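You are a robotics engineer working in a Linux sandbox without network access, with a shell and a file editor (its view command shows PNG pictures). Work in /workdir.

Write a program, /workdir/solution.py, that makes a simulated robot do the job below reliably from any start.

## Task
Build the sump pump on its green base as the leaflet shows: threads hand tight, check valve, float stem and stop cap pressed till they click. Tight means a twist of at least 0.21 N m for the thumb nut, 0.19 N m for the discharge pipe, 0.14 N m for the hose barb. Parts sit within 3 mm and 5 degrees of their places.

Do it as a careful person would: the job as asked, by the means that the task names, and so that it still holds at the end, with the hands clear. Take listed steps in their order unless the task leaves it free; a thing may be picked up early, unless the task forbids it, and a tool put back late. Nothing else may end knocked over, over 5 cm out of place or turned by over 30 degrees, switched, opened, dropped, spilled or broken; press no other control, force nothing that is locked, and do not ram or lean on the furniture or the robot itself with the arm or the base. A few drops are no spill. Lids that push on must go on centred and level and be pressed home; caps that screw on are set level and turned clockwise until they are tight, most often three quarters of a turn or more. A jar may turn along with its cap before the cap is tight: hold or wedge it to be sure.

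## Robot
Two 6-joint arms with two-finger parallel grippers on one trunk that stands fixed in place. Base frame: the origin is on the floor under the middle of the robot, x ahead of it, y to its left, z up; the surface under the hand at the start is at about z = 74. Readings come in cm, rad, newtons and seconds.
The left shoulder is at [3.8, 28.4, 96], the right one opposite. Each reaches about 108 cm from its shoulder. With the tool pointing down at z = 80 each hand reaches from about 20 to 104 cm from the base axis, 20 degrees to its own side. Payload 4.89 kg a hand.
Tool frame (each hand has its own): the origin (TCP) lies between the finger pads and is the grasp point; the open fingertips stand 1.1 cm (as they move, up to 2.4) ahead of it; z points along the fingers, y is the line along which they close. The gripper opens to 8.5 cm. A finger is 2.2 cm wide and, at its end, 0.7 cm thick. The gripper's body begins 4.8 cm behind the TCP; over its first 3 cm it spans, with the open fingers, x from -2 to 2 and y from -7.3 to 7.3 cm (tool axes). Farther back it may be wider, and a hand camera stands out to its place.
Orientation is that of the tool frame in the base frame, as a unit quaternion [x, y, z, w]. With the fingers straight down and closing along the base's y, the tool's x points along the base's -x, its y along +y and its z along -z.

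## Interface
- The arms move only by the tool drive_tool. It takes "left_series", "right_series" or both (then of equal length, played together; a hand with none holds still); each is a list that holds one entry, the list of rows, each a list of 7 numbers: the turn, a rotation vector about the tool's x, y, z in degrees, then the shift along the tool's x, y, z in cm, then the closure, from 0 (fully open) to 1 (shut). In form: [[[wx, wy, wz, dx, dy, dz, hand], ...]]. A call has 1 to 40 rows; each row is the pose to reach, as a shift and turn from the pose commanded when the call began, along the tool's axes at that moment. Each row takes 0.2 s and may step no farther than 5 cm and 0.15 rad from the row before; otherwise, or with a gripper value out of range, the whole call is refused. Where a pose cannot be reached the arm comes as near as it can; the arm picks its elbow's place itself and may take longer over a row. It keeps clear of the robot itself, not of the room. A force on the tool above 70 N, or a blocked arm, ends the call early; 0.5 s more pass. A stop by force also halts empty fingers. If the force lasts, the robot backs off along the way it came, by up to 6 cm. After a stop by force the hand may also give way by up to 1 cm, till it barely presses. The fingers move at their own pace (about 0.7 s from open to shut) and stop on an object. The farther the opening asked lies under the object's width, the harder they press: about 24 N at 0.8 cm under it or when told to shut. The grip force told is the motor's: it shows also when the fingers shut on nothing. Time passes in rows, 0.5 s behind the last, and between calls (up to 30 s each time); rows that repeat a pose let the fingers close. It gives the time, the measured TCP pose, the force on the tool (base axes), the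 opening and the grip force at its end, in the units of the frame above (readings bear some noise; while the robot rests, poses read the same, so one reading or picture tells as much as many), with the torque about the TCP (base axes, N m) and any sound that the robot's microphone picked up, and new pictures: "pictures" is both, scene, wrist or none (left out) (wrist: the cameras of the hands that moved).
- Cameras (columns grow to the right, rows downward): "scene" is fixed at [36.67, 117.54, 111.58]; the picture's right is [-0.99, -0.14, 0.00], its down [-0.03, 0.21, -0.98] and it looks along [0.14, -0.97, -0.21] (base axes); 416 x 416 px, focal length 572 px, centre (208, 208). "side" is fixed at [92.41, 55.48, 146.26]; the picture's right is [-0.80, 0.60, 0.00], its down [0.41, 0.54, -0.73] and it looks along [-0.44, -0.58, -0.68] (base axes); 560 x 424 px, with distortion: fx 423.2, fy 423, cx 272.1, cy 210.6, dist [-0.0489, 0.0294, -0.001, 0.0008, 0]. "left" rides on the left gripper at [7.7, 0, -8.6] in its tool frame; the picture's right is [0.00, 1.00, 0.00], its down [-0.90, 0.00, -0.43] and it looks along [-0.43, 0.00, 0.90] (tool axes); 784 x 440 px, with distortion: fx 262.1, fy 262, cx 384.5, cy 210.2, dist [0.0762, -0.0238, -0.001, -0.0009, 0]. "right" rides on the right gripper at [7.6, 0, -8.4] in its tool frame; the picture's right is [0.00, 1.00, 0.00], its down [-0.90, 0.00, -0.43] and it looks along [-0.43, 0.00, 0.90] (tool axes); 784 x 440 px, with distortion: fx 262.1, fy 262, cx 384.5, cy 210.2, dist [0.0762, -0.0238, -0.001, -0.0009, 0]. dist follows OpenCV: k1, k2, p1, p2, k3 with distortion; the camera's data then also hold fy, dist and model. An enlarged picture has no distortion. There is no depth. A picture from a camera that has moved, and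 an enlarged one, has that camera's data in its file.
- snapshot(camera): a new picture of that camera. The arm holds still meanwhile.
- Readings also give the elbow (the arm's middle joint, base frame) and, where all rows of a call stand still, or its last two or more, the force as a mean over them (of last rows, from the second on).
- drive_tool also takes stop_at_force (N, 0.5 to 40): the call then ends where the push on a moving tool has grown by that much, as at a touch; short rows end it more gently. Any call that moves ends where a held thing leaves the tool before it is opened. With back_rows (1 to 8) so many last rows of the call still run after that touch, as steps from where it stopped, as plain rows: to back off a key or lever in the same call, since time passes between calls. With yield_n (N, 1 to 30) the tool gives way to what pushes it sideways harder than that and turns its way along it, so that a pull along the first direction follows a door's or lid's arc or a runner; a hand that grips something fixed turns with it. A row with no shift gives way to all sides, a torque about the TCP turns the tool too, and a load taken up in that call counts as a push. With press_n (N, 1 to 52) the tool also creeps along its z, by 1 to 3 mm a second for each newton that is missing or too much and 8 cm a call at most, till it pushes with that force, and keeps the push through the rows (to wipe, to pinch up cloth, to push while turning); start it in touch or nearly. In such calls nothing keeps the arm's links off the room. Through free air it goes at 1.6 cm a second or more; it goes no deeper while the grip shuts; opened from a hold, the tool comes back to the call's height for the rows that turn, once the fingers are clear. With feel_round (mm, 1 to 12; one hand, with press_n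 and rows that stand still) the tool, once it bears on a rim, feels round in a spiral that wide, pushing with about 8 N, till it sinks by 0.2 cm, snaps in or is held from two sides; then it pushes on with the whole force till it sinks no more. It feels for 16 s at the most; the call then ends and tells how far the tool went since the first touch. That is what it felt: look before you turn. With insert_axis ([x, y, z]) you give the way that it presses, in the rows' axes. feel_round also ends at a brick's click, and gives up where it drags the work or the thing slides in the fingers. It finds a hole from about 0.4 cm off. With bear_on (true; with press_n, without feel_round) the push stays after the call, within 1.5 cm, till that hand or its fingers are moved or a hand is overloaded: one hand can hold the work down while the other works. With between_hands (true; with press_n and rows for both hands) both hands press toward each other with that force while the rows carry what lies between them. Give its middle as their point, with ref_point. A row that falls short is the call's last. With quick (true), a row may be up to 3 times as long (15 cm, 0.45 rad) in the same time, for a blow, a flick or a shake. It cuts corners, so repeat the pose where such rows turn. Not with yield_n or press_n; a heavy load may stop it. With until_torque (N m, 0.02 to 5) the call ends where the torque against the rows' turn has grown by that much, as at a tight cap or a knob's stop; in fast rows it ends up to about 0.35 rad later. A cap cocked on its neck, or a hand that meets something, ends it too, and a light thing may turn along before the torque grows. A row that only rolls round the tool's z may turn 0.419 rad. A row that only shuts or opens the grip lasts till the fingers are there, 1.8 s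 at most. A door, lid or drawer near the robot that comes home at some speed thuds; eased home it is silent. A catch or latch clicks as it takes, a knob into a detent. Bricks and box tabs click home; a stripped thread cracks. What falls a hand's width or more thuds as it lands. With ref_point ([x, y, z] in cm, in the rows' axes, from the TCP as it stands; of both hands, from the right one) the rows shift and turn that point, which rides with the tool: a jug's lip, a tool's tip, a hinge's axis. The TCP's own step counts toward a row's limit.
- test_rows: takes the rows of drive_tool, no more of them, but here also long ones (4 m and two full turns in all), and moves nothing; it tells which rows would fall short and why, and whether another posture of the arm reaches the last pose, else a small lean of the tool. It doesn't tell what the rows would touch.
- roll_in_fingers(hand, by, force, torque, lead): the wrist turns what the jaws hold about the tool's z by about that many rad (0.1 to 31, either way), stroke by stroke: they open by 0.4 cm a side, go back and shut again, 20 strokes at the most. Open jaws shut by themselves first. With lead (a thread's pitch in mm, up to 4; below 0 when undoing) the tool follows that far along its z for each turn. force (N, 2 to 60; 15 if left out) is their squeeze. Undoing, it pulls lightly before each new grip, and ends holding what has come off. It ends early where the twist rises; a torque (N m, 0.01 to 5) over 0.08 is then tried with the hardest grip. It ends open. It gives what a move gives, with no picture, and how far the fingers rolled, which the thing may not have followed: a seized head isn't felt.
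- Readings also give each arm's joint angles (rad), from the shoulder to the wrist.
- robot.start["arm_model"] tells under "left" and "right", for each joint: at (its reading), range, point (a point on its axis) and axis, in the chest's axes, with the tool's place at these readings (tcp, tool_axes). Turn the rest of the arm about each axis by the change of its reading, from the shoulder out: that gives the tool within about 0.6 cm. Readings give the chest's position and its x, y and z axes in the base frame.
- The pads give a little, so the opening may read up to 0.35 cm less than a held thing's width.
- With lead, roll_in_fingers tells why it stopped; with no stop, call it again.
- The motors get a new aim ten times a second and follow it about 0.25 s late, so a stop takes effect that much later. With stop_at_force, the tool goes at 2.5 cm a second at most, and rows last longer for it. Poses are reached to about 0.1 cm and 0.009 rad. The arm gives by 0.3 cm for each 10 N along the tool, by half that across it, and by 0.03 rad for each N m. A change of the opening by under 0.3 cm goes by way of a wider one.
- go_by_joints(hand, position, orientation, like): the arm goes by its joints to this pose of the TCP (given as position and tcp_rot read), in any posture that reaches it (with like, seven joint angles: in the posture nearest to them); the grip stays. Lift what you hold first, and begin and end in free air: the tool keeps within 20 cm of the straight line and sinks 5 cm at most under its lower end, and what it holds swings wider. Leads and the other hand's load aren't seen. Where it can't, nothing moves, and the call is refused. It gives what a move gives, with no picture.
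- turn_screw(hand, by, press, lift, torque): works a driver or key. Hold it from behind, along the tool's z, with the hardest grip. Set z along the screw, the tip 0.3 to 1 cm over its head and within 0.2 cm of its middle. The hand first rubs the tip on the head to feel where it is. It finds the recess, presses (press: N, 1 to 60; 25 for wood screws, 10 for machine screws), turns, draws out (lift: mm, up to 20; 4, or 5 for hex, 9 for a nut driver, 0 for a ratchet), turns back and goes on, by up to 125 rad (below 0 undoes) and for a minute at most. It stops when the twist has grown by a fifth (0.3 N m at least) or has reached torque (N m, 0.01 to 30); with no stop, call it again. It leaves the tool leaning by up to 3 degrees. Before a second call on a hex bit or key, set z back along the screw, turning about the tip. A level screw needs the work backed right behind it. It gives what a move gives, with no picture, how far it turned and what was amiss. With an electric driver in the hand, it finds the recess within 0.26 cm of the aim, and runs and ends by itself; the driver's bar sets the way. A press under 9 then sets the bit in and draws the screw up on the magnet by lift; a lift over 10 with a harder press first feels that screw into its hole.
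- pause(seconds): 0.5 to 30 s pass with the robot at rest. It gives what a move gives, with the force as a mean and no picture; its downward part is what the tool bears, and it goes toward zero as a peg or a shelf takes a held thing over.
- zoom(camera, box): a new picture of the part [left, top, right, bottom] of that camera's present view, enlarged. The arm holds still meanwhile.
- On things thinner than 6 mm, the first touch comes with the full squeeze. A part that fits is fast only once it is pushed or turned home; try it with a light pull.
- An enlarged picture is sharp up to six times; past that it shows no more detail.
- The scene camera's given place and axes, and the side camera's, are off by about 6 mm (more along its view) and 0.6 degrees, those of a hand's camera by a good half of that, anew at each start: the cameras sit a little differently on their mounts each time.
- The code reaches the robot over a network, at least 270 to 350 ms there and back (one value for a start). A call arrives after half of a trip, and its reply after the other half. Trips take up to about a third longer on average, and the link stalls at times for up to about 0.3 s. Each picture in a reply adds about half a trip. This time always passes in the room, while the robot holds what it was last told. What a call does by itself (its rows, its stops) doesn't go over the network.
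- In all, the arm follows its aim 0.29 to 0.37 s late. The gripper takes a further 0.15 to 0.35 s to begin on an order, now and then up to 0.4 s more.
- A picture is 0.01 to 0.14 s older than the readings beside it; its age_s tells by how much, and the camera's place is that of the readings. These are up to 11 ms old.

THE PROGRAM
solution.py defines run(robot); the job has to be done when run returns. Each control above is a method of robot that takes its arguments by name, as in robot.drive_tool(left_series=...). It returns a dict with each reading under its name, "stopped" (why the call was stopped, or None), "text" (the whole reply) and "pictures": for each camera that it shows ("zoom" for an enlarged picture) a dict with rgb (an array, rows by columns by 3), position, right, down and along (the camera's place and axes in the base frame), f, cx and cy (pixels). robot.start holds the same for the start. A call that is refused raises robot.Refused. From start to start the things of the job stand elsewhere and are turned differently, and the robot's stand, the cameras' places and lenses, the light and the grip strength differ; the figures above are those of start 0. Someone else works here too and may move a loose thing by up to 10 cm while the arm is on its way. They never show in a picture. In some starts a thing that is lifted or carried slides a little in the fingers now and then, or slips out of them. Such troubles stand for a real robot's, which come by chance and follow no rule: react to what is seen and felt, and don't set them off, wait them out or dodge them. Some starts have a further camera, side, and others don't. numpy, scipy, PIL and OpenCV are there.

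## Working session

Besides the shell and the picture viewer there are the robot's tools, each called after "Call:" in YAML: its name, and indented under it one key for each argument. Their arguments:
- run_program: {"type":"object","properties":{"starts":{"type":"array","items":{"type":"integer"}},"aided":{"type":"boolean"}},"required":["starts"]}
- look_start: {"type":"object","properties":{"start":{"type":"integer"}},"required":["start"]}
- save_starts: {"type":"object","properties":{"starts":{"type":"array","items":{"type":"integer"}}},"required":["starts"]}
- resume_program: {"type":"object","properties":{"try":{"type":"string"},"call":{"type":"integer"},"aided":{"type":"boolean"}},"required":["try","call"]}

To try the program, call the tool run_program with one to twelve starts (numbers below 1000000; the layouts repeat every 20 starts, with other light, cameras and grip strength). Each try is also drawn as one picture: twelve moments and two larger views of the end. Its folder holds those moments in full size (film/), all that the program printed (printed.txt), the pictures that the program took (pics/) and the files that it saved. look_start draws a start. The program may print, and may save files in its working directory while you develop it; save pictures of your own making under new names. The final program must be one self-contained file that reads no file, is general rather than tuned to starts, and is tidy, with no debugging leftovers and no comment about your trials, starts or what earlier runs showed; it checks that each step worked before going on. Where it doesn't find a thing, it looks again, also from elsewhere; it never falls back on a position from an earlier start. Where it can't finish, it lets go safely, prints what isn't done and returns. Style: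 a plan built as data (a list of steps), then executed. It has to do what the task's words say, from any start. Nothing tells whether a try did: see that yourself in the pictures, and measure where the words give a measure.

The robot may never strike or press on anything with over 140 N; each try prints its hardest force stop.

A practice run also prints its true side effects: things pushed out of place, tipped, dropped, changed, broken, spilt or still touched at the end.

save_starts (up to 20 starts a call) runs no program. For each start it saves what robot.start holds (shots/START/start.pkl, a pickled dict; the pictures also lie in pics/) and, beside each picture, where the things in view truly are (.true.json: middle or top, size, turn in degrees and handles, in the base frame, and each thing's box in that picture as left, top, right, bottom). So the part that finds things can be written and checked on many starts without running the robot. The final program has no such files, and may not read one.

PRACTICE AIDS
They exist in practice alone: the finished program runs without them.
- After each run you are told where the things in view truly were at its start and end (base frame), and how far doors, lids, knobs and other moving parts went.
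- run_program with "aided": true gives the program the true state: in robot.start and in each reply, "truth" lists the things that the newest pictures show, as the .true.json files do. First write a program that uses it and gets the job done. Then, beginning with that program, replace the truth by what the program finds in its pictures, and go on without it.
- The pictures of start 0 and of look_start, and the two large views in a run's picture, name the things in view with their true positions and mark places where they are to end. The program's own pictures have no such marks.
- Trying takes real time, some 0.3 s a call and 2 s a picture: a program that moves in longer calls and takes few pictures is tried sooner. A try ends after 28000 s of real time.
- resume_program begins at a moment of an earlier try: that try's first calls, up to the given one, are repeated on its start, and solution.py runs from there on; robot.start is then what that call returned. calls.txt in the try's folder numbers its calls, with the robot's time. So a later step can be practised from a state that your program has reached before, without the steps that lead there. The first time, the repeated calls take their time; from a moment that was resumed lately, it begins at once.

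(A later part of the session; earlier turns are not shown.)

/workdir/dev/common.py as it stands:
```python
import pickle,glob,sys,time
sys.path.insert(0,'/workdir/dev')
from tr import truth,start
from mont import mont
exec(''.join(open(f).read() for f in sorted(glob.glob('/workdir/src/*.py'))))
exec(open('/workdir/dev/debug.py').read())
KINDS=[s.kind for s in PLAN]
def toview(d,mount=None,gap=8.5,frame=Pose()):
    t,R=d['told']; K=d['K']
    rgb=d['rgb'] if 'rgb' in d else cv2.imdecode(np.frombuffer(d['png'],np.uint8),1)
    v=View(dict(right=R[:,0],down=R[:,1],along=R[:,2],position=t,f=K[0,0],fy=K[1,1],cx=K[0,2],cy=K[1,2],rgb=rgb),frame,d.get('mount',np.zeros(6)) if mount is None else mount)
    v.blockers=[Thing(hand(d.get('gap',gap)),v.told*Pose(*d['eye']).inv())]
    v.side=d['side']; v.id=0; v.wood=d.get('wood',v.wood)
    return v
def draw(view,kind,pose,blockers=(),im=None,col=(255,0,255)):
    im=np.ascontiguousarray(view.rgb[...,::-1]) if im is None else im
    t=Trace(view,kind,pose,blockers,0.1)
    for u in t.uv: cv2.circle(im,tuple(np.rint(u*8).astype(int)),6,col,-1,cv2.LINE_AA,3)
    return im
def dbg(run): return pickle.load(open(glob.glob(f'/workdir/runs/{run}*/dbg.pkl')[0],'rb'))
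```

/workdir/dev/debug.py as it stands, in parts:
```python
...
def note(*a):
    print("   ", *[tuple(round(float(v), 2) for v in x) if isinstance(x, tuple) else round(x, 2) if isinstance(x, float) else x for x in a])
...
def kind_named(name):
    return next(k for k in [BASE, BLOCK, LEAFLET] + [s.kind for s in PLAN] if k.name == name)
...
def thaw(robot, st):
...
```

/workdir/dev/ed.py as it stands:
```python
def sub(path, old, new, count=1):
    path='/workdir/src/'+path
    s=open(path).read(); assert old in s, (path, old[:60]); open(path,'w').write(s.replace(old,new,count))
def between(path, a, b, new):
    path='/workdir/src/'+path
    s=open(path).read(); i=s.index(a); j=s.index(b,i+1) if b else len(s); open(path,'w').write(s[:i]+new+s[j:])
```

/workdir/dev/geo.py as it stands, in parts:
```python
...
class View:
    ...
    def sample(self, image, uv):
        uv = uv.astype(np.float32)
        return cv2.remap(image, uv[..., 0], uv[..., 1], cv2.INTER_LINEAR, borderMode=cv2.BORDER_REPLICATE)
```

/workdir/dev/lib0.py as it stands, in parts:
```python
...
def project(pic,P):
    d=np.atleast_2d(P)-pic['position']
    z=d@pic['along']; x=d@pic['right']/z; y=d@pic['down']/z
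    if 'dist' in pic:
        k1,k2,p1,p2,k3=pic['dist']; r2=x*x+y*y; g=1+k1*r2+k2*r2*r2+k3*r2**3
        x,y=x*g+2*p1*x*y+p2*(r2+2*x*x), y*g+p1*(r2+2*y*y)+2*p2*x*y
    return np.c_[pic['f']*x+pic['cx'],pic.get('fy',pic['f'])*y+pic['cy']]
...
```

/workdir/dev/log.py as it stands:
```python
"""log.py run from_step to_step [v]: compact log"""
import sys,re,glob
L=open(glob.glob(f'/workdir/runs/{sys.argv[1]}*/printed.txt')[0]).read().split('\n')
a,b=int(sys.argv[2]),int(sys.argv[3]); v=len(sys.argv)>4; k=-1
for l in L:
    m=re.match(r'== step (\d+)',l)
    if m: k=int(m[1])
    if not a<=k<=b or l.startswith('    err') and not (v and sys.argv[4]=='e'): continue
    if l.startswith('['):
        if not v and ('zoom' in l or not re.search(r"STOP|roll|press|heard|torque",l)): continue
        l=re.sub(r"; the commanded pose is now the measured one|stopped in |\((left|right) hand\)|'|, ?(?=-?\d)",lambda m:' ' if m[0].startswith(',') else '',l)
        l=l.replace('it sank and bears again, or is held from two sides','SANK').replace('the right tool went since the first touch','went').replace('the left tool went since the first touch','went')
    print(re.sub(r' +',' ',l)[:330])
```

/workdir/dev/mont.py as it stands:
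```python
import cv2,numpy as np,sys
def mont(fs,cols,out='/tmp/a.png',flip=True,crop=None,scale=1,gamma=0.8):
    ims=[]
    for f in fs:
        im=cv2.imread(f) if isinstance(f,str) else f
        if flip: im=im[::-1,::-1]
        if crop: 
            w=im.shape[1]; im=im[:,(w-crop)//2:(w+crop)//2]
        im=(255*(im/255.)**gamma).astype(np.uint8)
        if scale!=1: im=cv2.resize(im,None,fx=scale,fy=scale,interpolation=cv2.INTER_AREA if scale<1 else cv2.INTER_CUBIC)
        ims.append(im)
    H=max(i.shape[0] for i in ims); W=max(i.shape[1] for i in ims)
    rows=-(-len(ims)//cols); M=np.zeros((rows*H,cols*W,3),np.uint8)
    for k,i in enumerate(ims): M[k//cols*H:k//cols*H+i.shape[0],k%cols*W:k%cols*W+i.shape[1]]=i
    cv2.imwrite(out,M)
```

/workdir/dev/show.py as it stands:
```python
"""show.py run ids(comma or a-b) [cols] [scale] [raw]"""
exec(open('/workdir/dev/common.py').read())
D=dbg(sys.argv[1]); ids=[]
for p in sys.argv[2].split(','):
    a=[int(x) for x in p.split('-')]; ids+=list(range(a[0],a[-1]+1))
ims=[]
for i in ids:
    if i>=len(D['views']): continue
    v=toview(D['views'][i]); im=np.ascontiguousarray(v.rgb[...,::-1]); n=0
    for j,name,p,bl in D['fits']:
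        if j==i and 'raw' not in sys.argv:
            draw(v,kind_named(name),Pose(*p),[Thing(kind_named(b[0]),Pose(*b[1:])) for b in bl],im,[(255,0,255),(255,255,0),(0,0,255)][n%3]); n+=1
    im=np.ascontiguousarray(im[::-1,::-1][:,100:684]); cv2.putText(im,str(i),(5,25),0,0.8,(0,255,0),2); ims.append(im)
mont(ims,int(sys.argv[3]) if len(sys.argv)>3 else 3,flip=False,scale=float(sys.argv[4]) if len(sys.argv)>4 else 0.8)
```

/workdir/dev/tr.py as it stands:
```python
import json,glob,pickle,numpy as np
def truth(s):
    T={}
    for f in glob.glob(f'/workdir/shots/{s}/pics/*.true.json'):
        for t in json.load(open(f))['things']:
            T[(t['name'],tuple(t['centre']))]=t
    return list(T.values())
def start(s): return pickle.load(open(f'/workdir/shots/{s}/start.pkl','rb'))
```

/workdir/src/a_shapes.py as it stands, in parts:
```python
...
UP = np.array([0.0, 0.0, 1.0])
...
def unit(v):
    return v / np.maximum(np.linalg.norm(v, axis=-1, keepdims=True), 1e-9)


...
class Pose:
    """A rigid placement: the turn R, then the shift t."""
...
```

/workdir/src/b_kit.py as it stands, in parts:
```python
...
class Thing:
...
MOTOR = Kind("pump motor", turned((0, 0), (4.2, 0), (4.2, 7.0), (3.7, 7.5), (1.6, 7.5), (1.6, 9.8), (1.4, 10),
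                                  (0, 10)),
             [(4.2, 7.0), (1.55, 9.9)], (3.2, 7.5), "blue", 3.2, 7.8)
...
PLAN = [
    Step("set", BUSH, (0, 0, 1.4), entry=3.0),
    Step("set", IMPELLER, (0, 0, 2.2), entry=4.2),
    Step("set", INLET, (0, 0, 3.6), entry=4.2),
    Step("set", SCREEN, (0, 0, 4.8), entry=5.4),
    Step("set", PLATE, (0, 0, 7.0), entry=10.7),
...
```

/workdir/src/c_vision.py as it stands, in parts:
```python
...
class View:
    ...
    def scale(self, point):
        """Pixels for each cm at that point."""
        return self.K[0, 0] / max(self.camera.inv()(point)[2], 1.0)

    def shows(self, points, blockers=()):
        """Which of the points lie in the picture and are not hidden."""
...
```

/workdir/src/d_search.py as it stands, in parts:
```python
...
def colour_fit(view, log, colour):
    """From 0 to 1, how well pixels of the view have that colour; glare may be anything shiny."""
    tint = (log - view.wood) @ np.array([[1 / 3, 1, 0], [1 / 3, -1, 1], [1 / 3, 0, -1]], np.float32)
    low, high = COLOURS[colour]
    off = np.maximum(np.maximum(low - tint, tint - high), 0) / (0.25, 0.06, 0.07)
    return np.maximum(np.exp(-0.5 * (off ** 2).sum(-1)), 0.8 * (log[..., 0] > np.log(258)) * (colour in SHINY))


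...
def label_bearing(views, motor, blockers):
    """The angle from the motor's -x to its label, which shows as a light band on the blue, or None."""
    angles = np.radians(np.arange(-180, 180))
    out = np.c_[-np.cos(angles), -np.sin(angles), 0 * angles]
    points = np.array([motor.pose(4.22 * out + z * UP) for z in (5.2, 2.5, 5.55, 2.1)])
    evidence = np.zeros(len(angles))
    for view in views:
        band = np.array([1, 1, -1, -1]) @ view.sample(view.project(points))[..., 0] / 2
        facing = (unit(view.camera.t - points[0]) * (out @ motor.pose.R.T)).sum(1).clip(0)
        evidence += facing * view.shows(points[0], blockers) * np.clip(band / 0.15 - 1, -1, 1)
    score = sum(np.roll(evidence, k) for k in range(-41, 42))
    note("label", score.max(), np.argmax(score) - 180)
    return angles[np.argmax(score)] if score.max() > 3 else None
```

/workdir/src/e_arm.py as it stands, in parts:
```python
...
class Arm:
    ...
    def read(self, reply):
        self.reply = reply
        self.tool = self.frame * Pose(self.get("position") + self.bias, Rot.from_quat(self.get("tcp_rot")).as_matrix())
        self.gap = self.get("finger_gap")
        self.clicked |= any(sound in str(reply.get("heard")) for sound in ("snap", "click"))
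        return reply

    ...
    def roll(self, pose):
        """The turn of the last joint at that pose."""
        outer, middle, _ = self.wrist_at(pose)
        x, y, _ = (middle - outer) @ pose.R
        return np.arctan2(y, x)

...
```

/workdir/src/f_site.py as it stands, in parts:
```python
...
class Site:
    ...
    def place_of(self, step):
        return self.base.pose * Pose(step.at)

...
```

View /tmp/b.png

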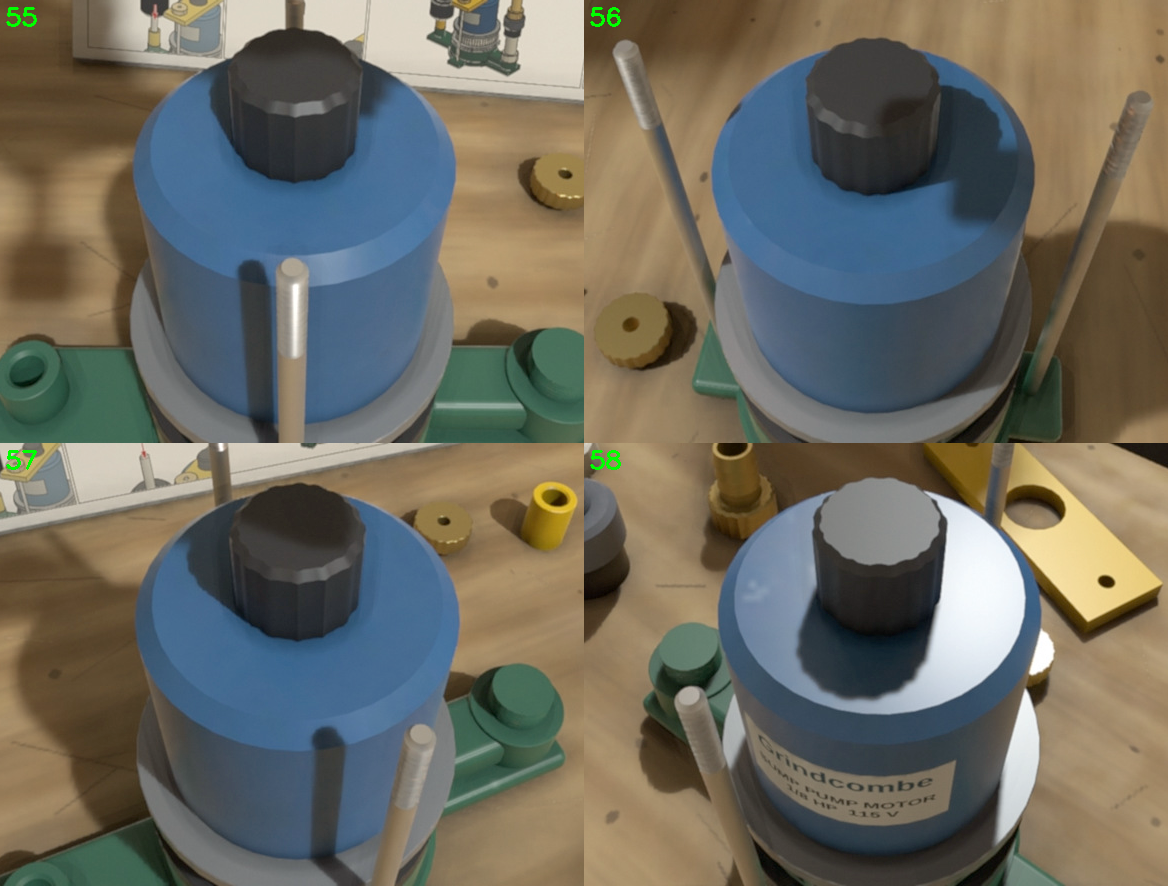

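View /tmp/a.png

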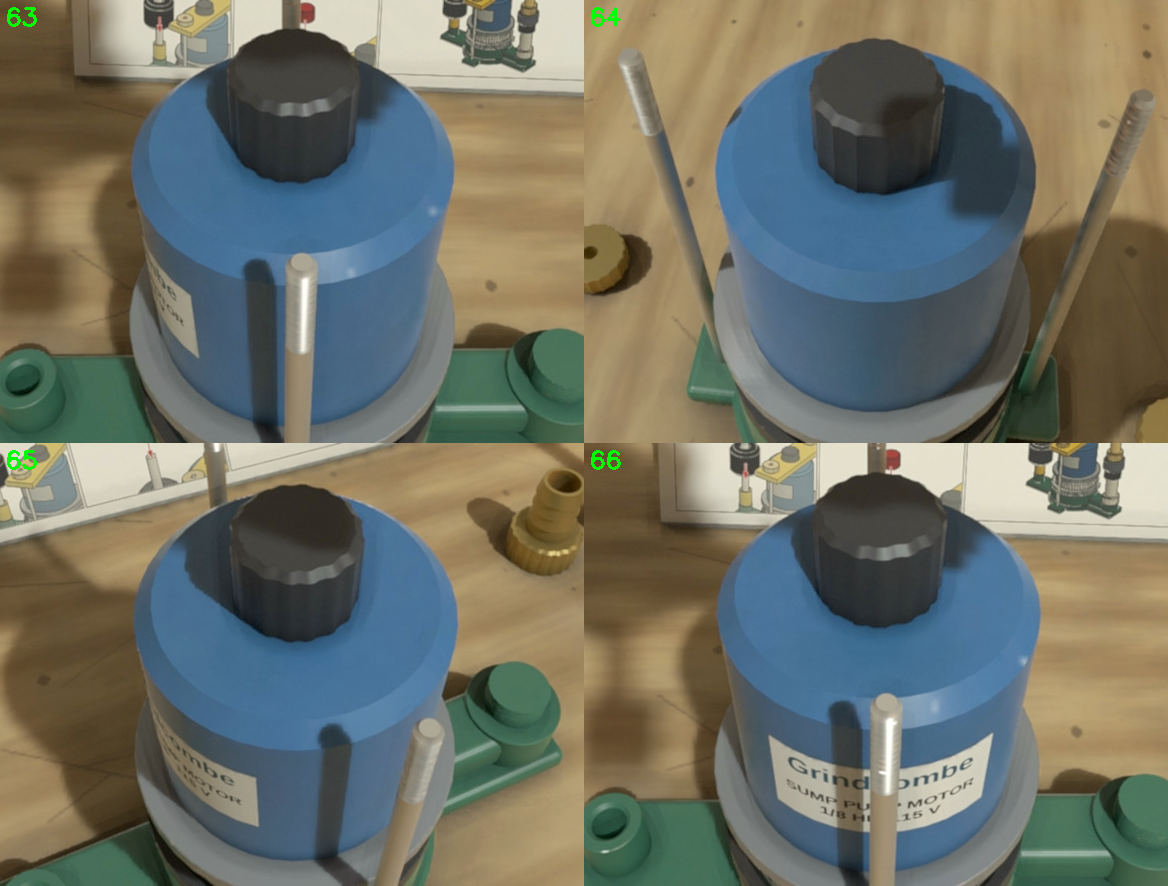

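```bash
cd /workdir; cat > /tmp/t.py <<'E'
exec(open('/workdir/dev/common.py').read())
def label_bearing(views, motor, blockers):
    angles = np.radians(np.arange(-180, 180))
    out = np.c_[-np.cos(angles), -np.sin(angles), 0 * angles]
    points = np.array([motor.pose(4.22 * out + z * UP) for z in (1.3, 6.3, *np.linspace(2.6, 5.1, 11))])
    evidence = np.zeros(len(angles))
    for view in views:
        warmth = view.sample(view.project(points)) @ (1, 0, -1)
        band = np.median(warmth[2:], axis=0) - warmth[:2].mean(0)
        facing = (unit(view.camera.t - points[-1]) * (out @ motor.pose.R.T)).sum(1).clip(0)
        print(band[facing>0.1][::8].round(2))
        evidence += facing * view.shows(points[-1], blockers) * np.clip(band / 0.15 - 1, -1, 1)
    score = sum(np.roll(evidence, k) for k in range(-41, 42))
    note("label", score.max(), np.argmax(score) - 180)
for r,sets in (('021_start25',[[55],[55,56,57],[55,56,57,58],[59,60,61,62],[63,64,65,66]]),('021_start40',[[63],[63,64,65],[66]])):
    D=dbg(r); job=thaw(None,D['states'][7]); motor=Thing(MOTOR,job.site.place_of(PLAN[7]))
    for s in sets: label_bearing([toview(D['views'][i]) for i in s],motor,[job.site.base])
E
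python3 /tmp/t.py
```

```text
[ 0.13 -0.01  0.01  0.06  0.06  0.01  0.07  0.06 -0.09  0.01  0.01  0.05  0.06  0.04 -0.06 -0.1 ]
    label 0.0 -180
[ 0.13 -0.01  0.01  0.06  0.06  0.01  0.07  0.06 -0.09  0.01  0.01  0.05  0.06  0.04 -0.06 -0.1 ]
[-0.01  0.01  0.03  0.02  0.03  0.02  0.03  0.02  0.06  0.02  0.03  0.07  0.09  0.09  0.05]
[ 0.08  0.09 -0.08  0.04  0.05  0.07  0.04  0.06  0.02  0.04  0.03  0.03  0.03  0.31  0.28]
    label 0.0 -150
[ 0.13 -0.01  0.01  0.06  0.06  0.01  0.07  0.06 -0.09  0.01  0.01  0.05  0.06  0.04 -0.06 -0.1 ]
[-0.01  0.01  0.03  0.02  0.03  0.02  0.03  0.02  0.06  0.02  0.03  0.07  0.09  0.09  0.05]
[ 0.08  0.09 -0.08  0.04  0.05  0.07  0.04  0.06  0.02  0.04  0.03  0.03  0.03  0.31  0.28]
[ 0.45  0.54  0.57  0.61  0.63  0.6   0.57  0.57  0.29 -0.    0.01  0.02  0.02  0.31  0.38]
    label 27.96 -157
[ 0.14 -0.01 -0.    0.04  0.04  0.03  0.07  0.05 -0.09  0.02 -0.01  0.06  0.06  0.02 -0.05 -0.13]
[-0.02  0.02  0.02  0.04  0.04  0.02  0.03  0.02  0.08  0.03  0.03  0.07  0.1   0.08  0.04]
[ 0.05  0.08 -0.07  0.03  0.02  0.06  0.05  0.07  0.03  0.05  0.02  0.04  0.01  0.3   0.29]
[0.41 0.55 0.57 0.6  0.61 0.58 0.55 0.6  0.37 0.03 0.01 0.03 0.06 0.3  0.35]
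    label 27.95 -157
[ 0.12 -0.02 -0.01  0.03  0.05  0.02  0.05  0.09 -0.06  0.02  0.    0.05  0.07  0.03 -0.07 -0.11]
[-0.01  0.03  0.03  0.03  0.06  0.04  0.03  0.03  0.05  0.02  0.04  0.07  0.08  0.09  0.03]
[ 0.1   0.07 -0.07  0.04  0.03  0.07  0.04  0.05  0.02  0.08  0.02  0.02  0.03  0.28  0.26]
[ 0.44  0.54  0.58  0.6   0.6   0.57  0.55  0.58  0.35 -0.    0.03  0.01  0.06  0.28  0.36]
    label 27.92 -157
[ 0.2   0.31  0.44  0.56  0.03  0.02 -0.    0.08  0.08  0.04  0.05  0.05  0.03  0.09 -0.03 -0.1   0.03]
    label 6.7 -79
[ 0.2   0.31  0.44  0.56  0.03  0.02 -0.    0.08  0.08  0.04  0.05  0.05  0.03  0.09 -0.03 -0.1   0.03]
[ 0.05  0.04  0.01  0.02  0.06  0.03  0.03 -0.03  0.02  0.04  0.06  0.08  0.08  0.14  0.03]
[0.15 0.28 0.31 0.43 0.53 0.56 0.28 0.03 0.02 0.06 0.02 0.01 0.02 0.04 0.32 0.28]
    label 19.48 -78
[ 0.15  0.   -0.02  0.46  0.62  0.69  0.7   0.52  0.11  0.13  0.79  0.77  0.75  0.71 -0.04 -0.13  0.05]
    label 33.09 -1
```

```bash
cd /workdir; cat /tmp/exp.py; grep -E "LAID|TROUBLE|choose|Trouble" runs/021_start27/printed.txt | cut -c1-260
```

```text
def mess(job, robot):
    site = job.site; DBG['extra'] = rec = []
    real = site.detours
    def lay(part, tilts, spot=None):
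        spots = [spot] if spot else list(dict.fromkeys(s.at for s in real(part)))
        site.detours = lambda p: [Step('aside', part.kind, at, tilt=t) for at in spots for t in tilts]
        arm, hold, goal, seat = site.choose([job.arm, job.other], Step('set', part.kind, (0, 300, 0)), part)
        job.employ(arm); job.take(part, hold); job.put_down(seat)
        if seat.tilt < 0.1: site.loose.pop()
        part.pose = seat
        n = len(DBG['views']); list(job.looks_round(part.middle, 14, 20))
        rec.append((part.kind.name, seat.t, seat.R, n, freeze(job)))
        t = [t for t in DBG['truth'] or [] if t['name'] == part.kind.name]
        print('LAID', part.kind.name, part.middle, np.degrees(seat.tilt).round(), np.degrees(seat.yaw).round(), t)
        if t:
            t = min(t, key=lambda t: np.linalg.norm(t['centre'] - part.middle)); part.pose = seat.shifted(t['centre'] - part.middle)
        site.loose.append(part)
    H = np.pi / 2
    get = lambda k: next(p for p in site.loose if p.kind is k)
    for kind, tilts in ((MOTOR, (H, -H)), (STEM, (H, -H)), (PIPE, (H, -H)), (VALVE, (H, -H)), (BARB, (H, -H)), (IMPELLER, (H, -H)), (FLOAT, (H, -H)), (SPACER, (H, -H)),
                        (NUT, (H, -H)), (NUT, (np.pi,)), (CAP, (H, -H)), (CAP, (np.pi,)), (SEAL, (H, -H)), (SEAL, (np.pi,)), (BUSH, (H, -H)), (BUSH, (np.pi,))):
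        print('== step 50', kind.name, 'after call', DBG['n'])
        try:
            part = get(kind) if tilts[0] < 3 else [p for p in site.loose if p.kind is kind][-1]
            lay(part, tilts)
        except (Trouble, StopIteration, IndexError) as e:
            print('TROUBLE', e)
            try: job.come_clear()
            except Trouble as e: print('TROUBLE again', e)
    x, y = site.base.pose.t[:2]
    print('WIDE from view', len(DBG['views']))
    for dy in (-20, 0, 20):
        job.employ(job.arms[int(dy < 0)])
        for dx in (-16, 4): job.overview(x + dx, y + dy)
def before(job, robot):
    if job.site.base.pose.t[1] > 9:
        STEPS.clear(); mess(job, robot)
    choose right 37.82 aside (8.0, 16.0, 0.0) -1.6 take 15.0 leave 30.0 slants 0.8 0.77 slack 24.0 16.6 room 2.5 2.5
LAID pump motor [70.49 26.39 78.11] 90.0 30.0 [{'name': 'pump motor', 'centre': [67.4, 24.7, 79.7], 'size': [8.4, 8.4, 10.0], 'yaw': -116.0, 'tilt': 12, 'foot_top_z': [73.8, 85.6]}]
TROUBLE no hand can get at the float stem
    choose right 37.9 aside (-22.0, -18.0, 0.0) 1.6 take -0.0 leave 30.0 slants 0.8 0.77 slack 46.7 20.8 room 2.5 2.34
TROUBLE the fingers did not shut on the discharge pipe
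    choose right 38.2 aside (-14.0, -20.0, 0.0) 1.6 take 45.0 leave 90.0 slants 0.6 0.97 slack 24.7 21.5 room 2.5 2.38
LAID check valve [48.6  -9.67 76.23] 90.0 90.0 [{'name': 'check valve', 'centre': [48.4, -9.5, 76.3], 'size': [4.6, 4.6, 6.0], 'yaw': 180.0, 'tilt': 90, 'foot_top_z': [73.2, 79.4]}]
    choose right 38.39 aside (12.0, -4.0, 0.0) -1.6 take 15.0 leave 75.0 slants 0.8 0.77 slack 5.0 21.3 room 2.48 2.27
LAID hose barb [74.55  6.4  75.72] 90.0 75.0 [{'name': 'hose barb', 'centre': [74.9, 6.2, 75.5], 'size': [3.6, 3.6, 5.0], 'yaw': -22.0, 'tilt': 102, 'foot_top_z': [72.6, 78.5]}]
    choose left 38.29 aside (-22.0, -16.0, 0.0) -1.6 take -30.0 leave -75.0 slants 0.8 0.77 slack 26.9 50.7 room 2.5 2.5
TROUBLE the impeller was not where it had been
    choose left 38.58 aside (-22.0, -16.0, 0.0) -1.6 take -120.0 leave -60.0 slants 0.8 0.77 slack 11.9 51.5 room 2.5 2.5
LAID float [40.59 -5.69 76.63] 90.0 120.0 [{'name': 'float', 'centre': [40.0, -5.8, 76.6], 'size': [5.4, 5.4, 5.0], 'yaw': 30.0, 'tilt': 90, 'foot_top_z': [72.8, 80.4]}]
    choose left 39.96 aside (-10.0, -28.0, 0.0) 1.6 take -135.0 leave -150.0 slants 0.6 0.97 slack 8.3 16.6 room 1.84 1.83
LAID float spacer [ 52.62 -17.66  75.03] 90.0 30.0 [{'name': 'float spacer', 'centre': [52.6, -17.9, 75.1], 'size': [2.2, 2.2, 3.0], 'yaw': 120.0, 'tilt': 90, 'foot_top_z': [73.5, 76.6]}]
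    choose left 40.52 aside (-16.0, 14.0, 0.0) 1.6 take 75.0 leave -90.0 slants 0.6 0.97 slack 16.0 34.6 room 1.41 1.69
LAID thumb nut [46.5  24.32 75.4 ] 90.0 -90.0 [{'name': 'thumb nut', 'centre': [47.1, 24.2, 75.4], 'size': [3.0, 3.0, 1.5], 'yaw': -2.0, 'tilt': 90, 'foot_top_z': [73.3, 77.6]}, {'name': 'thumb nut', 'centre': [47.5, -1.1, 74.7], 'size': [3.0, 3.0, 1.5], 'yaw'
    choose left 41.64 aside (-22.0, -28.0, 0.0) 3.1 take 90.0 leave -60.0 slants 0.83 0.74 slack 52.3 38.5 room 1.42 0.99
TROUBLE the fingers met something on their way down
    choose left 39.25 aside (-22.0, -28.0, 0.0) 1.6 take -0.0 leave -150.0 slants 0.6 0.97 slack 53.8 20.2 room 2.01 2.22
TROUBLE the stop cap was not where it had been
TROUBLE list index out of range
    choose right 38.87 aside (-22.0, -28.0, 0.0) 1.6 take -0.0 leave -30.0 slants 0.6 0.97 slack 36.7 34.0 room 2.5 2.07
LAID shaft seal [ 40.62 -17.69  75.13] 90.0 -30.0 [{'name': 'shaft seal', 'centre': [42.2, -19.1, 74.6], 'size': [2.4, 2.4, 1.2], 'yaw': -160.0, 'tilt': 180, 'foot_top_z': [74.0, 75.2]}]
    choose left 41.85 aside (2.0, -28.0, 0.0) 3.1 take -30.0 leave -150.0 slants 0.63 0.94 slack 32.2 11.0 room 2.5 0.95
TROUBLE the shaft seal was not where it had been
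    choose left 38.6 aside (-12.0, -2.0, 0.0) -1.6 take -150.0 leave -60.0 slants 0.8 0.77 slack 48.2 53.0 room 2.45 1.99
LAID thrust bush [50.55  8.34 75.53] 90.0 120.0 [{'name': 'thrust bush', 'centre': [50.2, 8.3, 75.6], 'size': [3.2, 3.2, 0.8], 'yaw': 30.0, 'tilt': 90, 'foot_top_z': [73.4, 77.8]}]
TROUBLE no hand can get at the thrust bush
```

```bash
cd /workdir; python3 - <<'E'
exec(open('dev/ed.py').read())
sub('src/d_search.py','''    points = np.array([motor.pose(4.22 * out + z * UP) for z in (5.2, 2.5, 5.55, 2.1)])''','''    points = np.array([motor.pose(4.22 * out + z * UP) for z in (1.3, 6.3, *np.linspace(2.6, 5.1, 11))])''')
sub('src/d_search.py','''        band = np.array([1, 1, -1, -1]) @ view.sample(view.project(points))[..., 0] / 2
        facing = (unit(view.camera.t - points[0]) * (out @ motor.pose.R.T)).sum(1).clip(0)
        evidence += facing * view.shows(points[0], blockers) * np.clip(band / 0.15 - 1, -1, 1)''','''        warmth = view.sample(view.project(points)) @ (1, 0, -1)
        band = np.median(warmth[2:], axis=0) - warmth[:2].mean(0)
        facing = (unit(view.camera.t - points[-1]) * (out @ motor.pose.R.T)).sum(1).clip(0)
        evidence += facing * view.shows(points[-1], blockers) * np.clip(band / 0.18 - 1, -1, 1)''')
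E
python3 dev/log.py 021_start27 50 50 v | grep -n -B14 -A1 "TROUBLE" | cut -c1-200 | grep -v "^--" | grep -E "look|TROUBLE|zoom|gap=[0-9.]+/[1-9][0-9]|STOP|choose"
```

```text
19-[44] t=128.3 drive r 2 p=[66.32 23.75 84.89] F=[8.2 7.8 18.4] M=[0.29 -0.22 -0.03] gap=3.11/32.1 (4.2s)
20-[45] t=129.7 drive r 13 {stop_at_force: 4} p=[66.37 23.74 84.88] F=[0.6 1.5 -6.0] M=[0.01 0.11 -0.03] gap=3.11/31.1 STOP row 2 : force; ROW (3.1s)
25-[50] zoom v18 (1.7s)
27-[52] zoom v19 (1.8s)
29-[54] zoom v20 (2.1s)
32:TROUBLE no hand can get at the float stem
36- choose right 37.9 aside (-22.0, -18.0, 0.0) 1.6 take -0.0 leave 30.0 slants 0.8 0.77 slack 46.7 20.8 room 2.5 2.34
38-[58] zoom v21 (2.2s)
39- look discharge pipe 0.79 [0. 0.1 0. ]
41-[60] zoom v22 (1.7s)
42- look discharge pipe 0.7 [ 0.03 -0.02 0. ]
45-[63] t=175.0 drive r 2 p=[55.59 -11.52 82.1] F=[-0.1 -0.15 0.23] M=[0.01 -0.02 0.0] gap=2.65/31.5 (2.8s)
46-[64] zoom v23 (2.0s)
47- look discharge pipe 0.19 [0.06 0.05 0. ]
48:TROUBLE the fingers did not shut on the discharge pipe
103-[104] zoom v35 (1.7s)
105-[106] zoom v36 (1.4s)
107-[108] zoom v37 (1.3s)
110- choose left 38.29 aside (-22.0, -16.0, 0.0) -1.6 take -30.0 leave -75.0 slants 0.8 0.77 slack 26.9 50.7 room 2.5 2.5
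114-[112] zoom v38 (1.6s)
115- look impeller 0.13 [-0.16 -0.66 0. ]
116:TROUBLE the impeller was not where it had been
204-[177] zoom v58 (1.5s)
206-[179] zoom v59 (1.4s)
209- choose left 41.64 aside (-22.0, -28.0, 0.0) 3.1 take 90.0 leave -60.0 slants 0.83 0.74 slack 52.3 38.5 room 1.42 0.99
211-[181] zoom v60 (1.9s)
212- look thumb nut 0.46 [ 0.01 -0.05 0. ]
214-[183] zoom v61 (1.8s)
215- look thumb nut 0.64 [ 0.01 -0.02 0. ]
216-[184] t=531.4 drive l 10 {stop_at_force: 5} p=[47.17 24.99 77.43] F=[0.3 0.3 1.4] M=[-0.01 -0.01 -0.04] gap=4.28/0.1 STOP row 10 : force; ROW (4.0s)
217:TROUBLE the fingers met something on their way down
221- choose left 39.25 aside (-22.0, -28.0, 0.0) 1.6 take -0.0 leave -150.0 slants 0.6 0.97 slack 53.8 20.2 room 2.01 2.22
223-[188] zoom v62 (2.4s)
224- look stop cap 0.74 [0.02 0. 0. ]
226-[190] zoom v63 (2.1s)
227- look stop cap 0.09 [-0.11 -0.18 0. ]
228:TROUBLE the stop cap was not where it had been
232:TROUBLE list index out of range
259-[212] zoom v68 (1.7s)
261-[214] zoom v69 (2.2s)
263-[216] zoom v70 (1.6s)
266- choose left 41.85 aside (2.0, -28.0, 0.0) 3.1 take -30.0 leave -150.0 slants 0.63 0.94 slack 32.2 11.0 room 2.5 0.95
269-[219] zoom v71 (2.6s)
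270- look shaft seal 0.3 [ 0.02 -0.15 0. ]
271:TROUBLE the shaft seal was not where it had been
291-[232] t=694.2 drive l 2 p=[49.39 10.35 81.1] F=[-0.07 0.1 -0.3] M=[-0.02 0.0 -0.03] gap=3.12/31.6 (2.4s)
292-[233] t=697.2 drive l 10 {stop_at_force: 4} p=[49.38 10.21 76.9] F=[0.4 0.6 0.1] M=[0.03 0.0 -0.02] gap=3.12/32.0 STOP row 10 : force; ROW (4.7s)
297-[238] zoom v76 (1.7s)
299-[240] zoom v77 (1.7s)
301-[242] zoom v78 (1.8s)
304:TROUBLE no hand can get at the thrust bushTraceback (most recent call last):
  File "<stdin>", line 2, in <module>
  File "<string>", line 3, in sub
FileNotFoundError: [Errno 2] No such file or directory: '/workdir/src/src/d_search.py'
```

```bash
cd /workdir; cat dev/ed.py; python3 - <<'E'
exec(open('dev/ed.py').read())
sub('d_search.py','''    points = np.array([motor.pose(4.22 * out + z * UP) for z in (5.2, 2.5, 5.55, 2.1)])''','''    points = np.array([motor.pose(4.22 * out + z * UP) for z in (1.3, 6.3, *np.linspace(2.6, 5.1, 11))])''')
sub('d_search.py','''        band = np.array([1, 1, -1, -1]) @ view.sample(view.project(points))[..., 0] / 2
        facing = (unit(view.camera.t - points[0]) * (out @ motor.pose.R.T)).sum(1).clip(0)
        evidence += facing * view.shows(points[0], blockers) * np.clip(band / 0.15 - 1, -1, 1)''','''        warmth = view.sample(view.project(points)) @ (1, 0, -1)
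        band = np.median(warmth[2:], axis=0) - warmth[:2].mean(0)
        facing = (unit(view.camera.t - points[-1]) * (out @ motor.pose.R.T)).sum(1).clip(0)
        evidence += facing * view.shows(points[-1], blockers) * np.clip(band / 0.18 - 1, -1, 1)''')
E
python3 dev/show.py 021_start27 18,23,38,60,61,62,63,71,76 3 0.8
```

```text
def sub(path, old, new, count=1):
    path='/workdir/src/'+path
    s=open(path).read(); assert old in s, (path, old[:60]); open(path,'w').write(s.replace(old,new,count))
def between(path, a, b, new):
    path='/workdir/src/'+path
    s=open(path).read(); i=s.index(a); j=s.index(b,i+1) if b else len(s); open(path,'w').write(s[:i]+new+s[j:])
```

View /tmp/a.png

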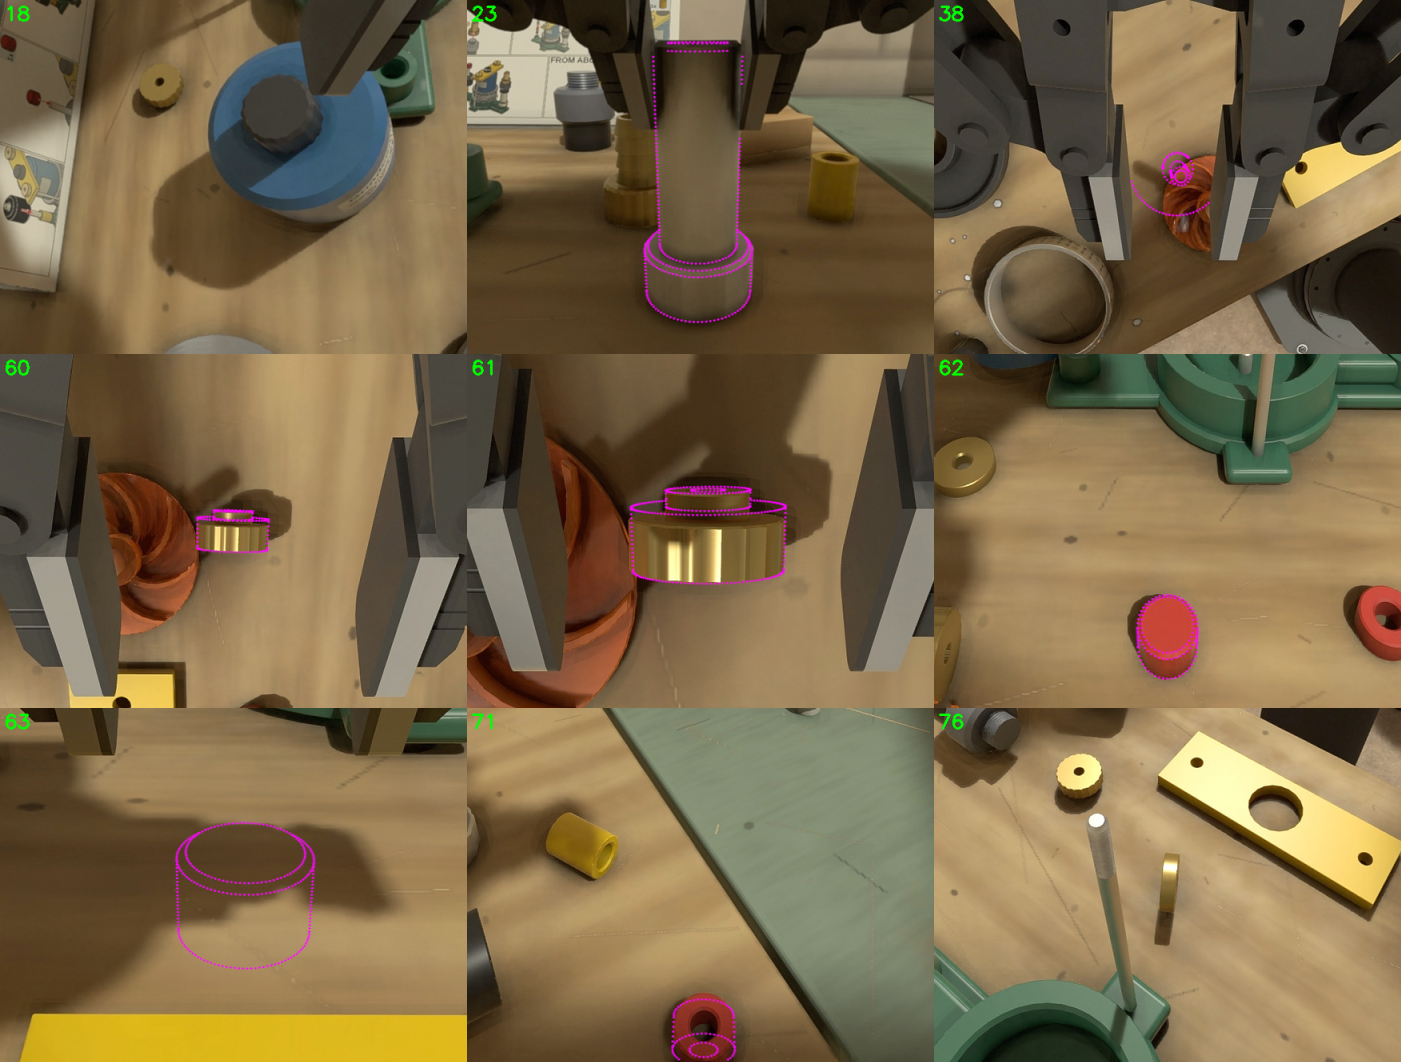

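```bash
cd /workdir; nproc; free -g | head -2; cat > /tmp/t.py <<'E'
exec(open('/workdir/dev/common.py').read())
D=dbg('021_start27'); ims=[]
for name,t,R,n,st in D['extra'][1:]:
    k=kind_named(name); print(name,n)
    tr=[x for x in D['views'][n+2]['truth'] or [] if x['name']==name]; c=Pose(t,R)(UP*k.height/2)
    if tr: c=np.array(min(tr,key=lambda x:np.linalg.norm(x['centre']-c))['centre'])
    for i in range(3):
        v=toview(D['views'][n+i]); uv=v.project(c); h=int(v.scale(c)*(max(k.radius,k.height/2)*1.5+0.3))
        im=cv2.getRectSubPix(np.ascontiguousarray(v.rgb[...,::-1]),(2*h,2*h),tuple(map(float,uv)))
        ims.append(cv2.resize(im,(230,230),interpolation=cv2.INTER_CUBIC)[::-1,::-1].copy())
mont(ims,6,flip=False,scale=1)
E
python3 /tmp/t.py
```

```text
2
               total        used        free      shared  buff/cache   available
Mem:               3           0           3           0           0           3
check valve 28
hose barb 35
float 43
float spacer 50
thumb nut 57
shaft seal 68
thrust bush 76
```

View /tmp/a.png

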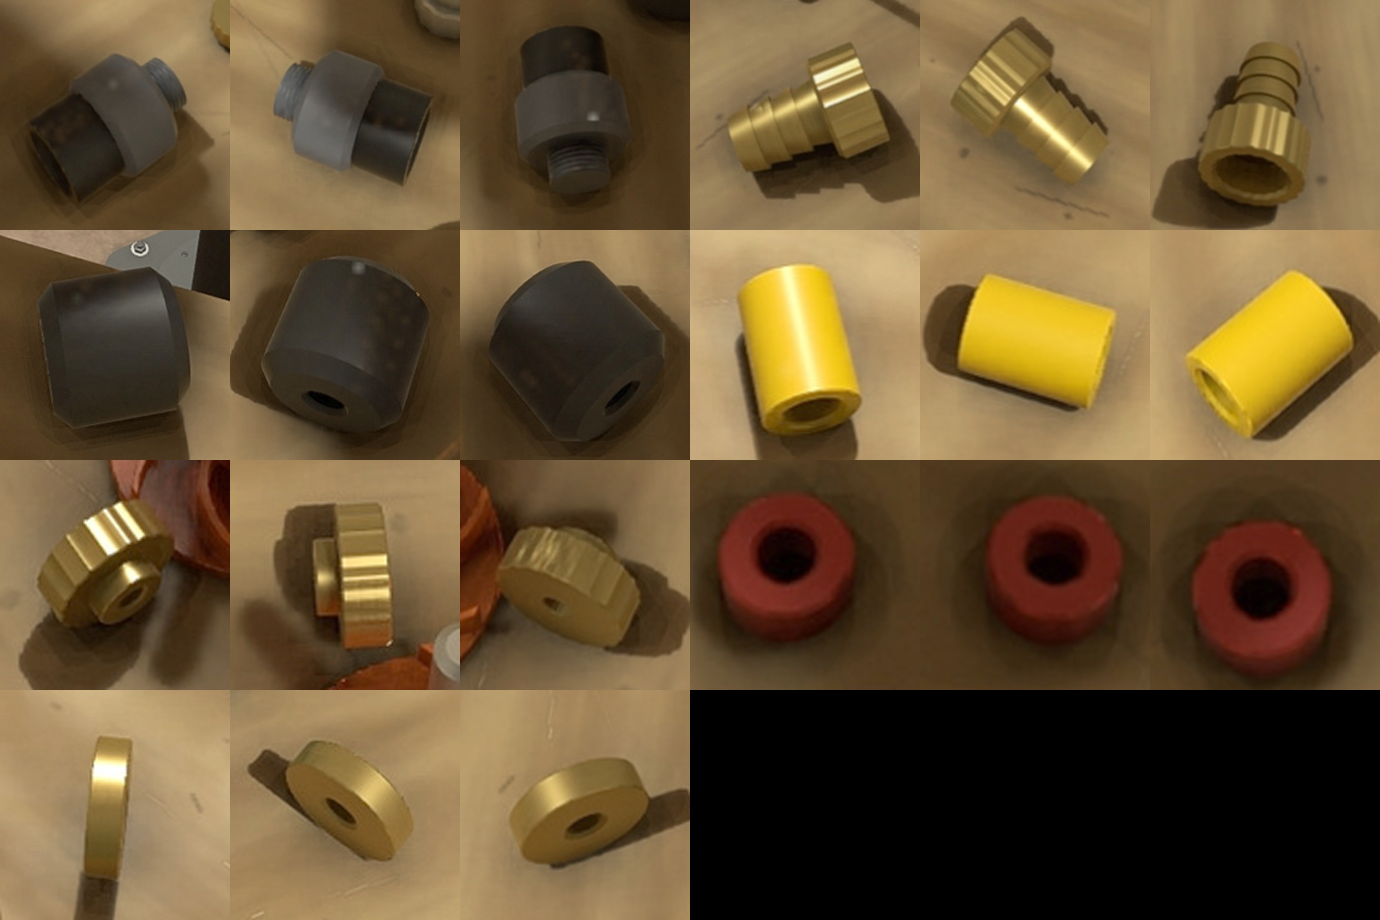

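```bash
cd /workdir; cat > /tmp/t.py <<'E'
exec(open('/workdir/dev/common.py').read())
D=dbg('021_start27'); ims=[]
import matplotlib; matplotlib.use('Agg'); import matplotlib.pyplot as plt
E
python3 -c "import matplotlib" ; cat > /tmp/t.py <<'E'
exec(open('/workdir/dev/common.py').read())
D=dbg('021_start27'); ims=[]
for i in (35,57,58,76,79,82):
    v=toview(D['views'][i]); 
    tint = (v.log - v.wood) @ np.array([[1 / 3, 1, 0], [1 / 3, -1, 1], [1 / 3, 0, -1]], np.float32)
    ims+= [v.rgb[...,::-1].copy(), cv2.cvtColor((colour_fit(v,v.log,'brass')*255).astype(np.uint8),8), cv2.cvtColor(np.clip((tint[...,2]-tint[...,1])*500+100,0,255).astype(np.uint8),8)]
mont(ims,3,flip=False,scale=0.55)
E
python3 /tmp/t.py
```

```text
Traceback (most recent call last):
  File "<string>", line 1, in <module>
    import matplotlib
ModuleNotFoundError: No module named 'matplotlib'
```

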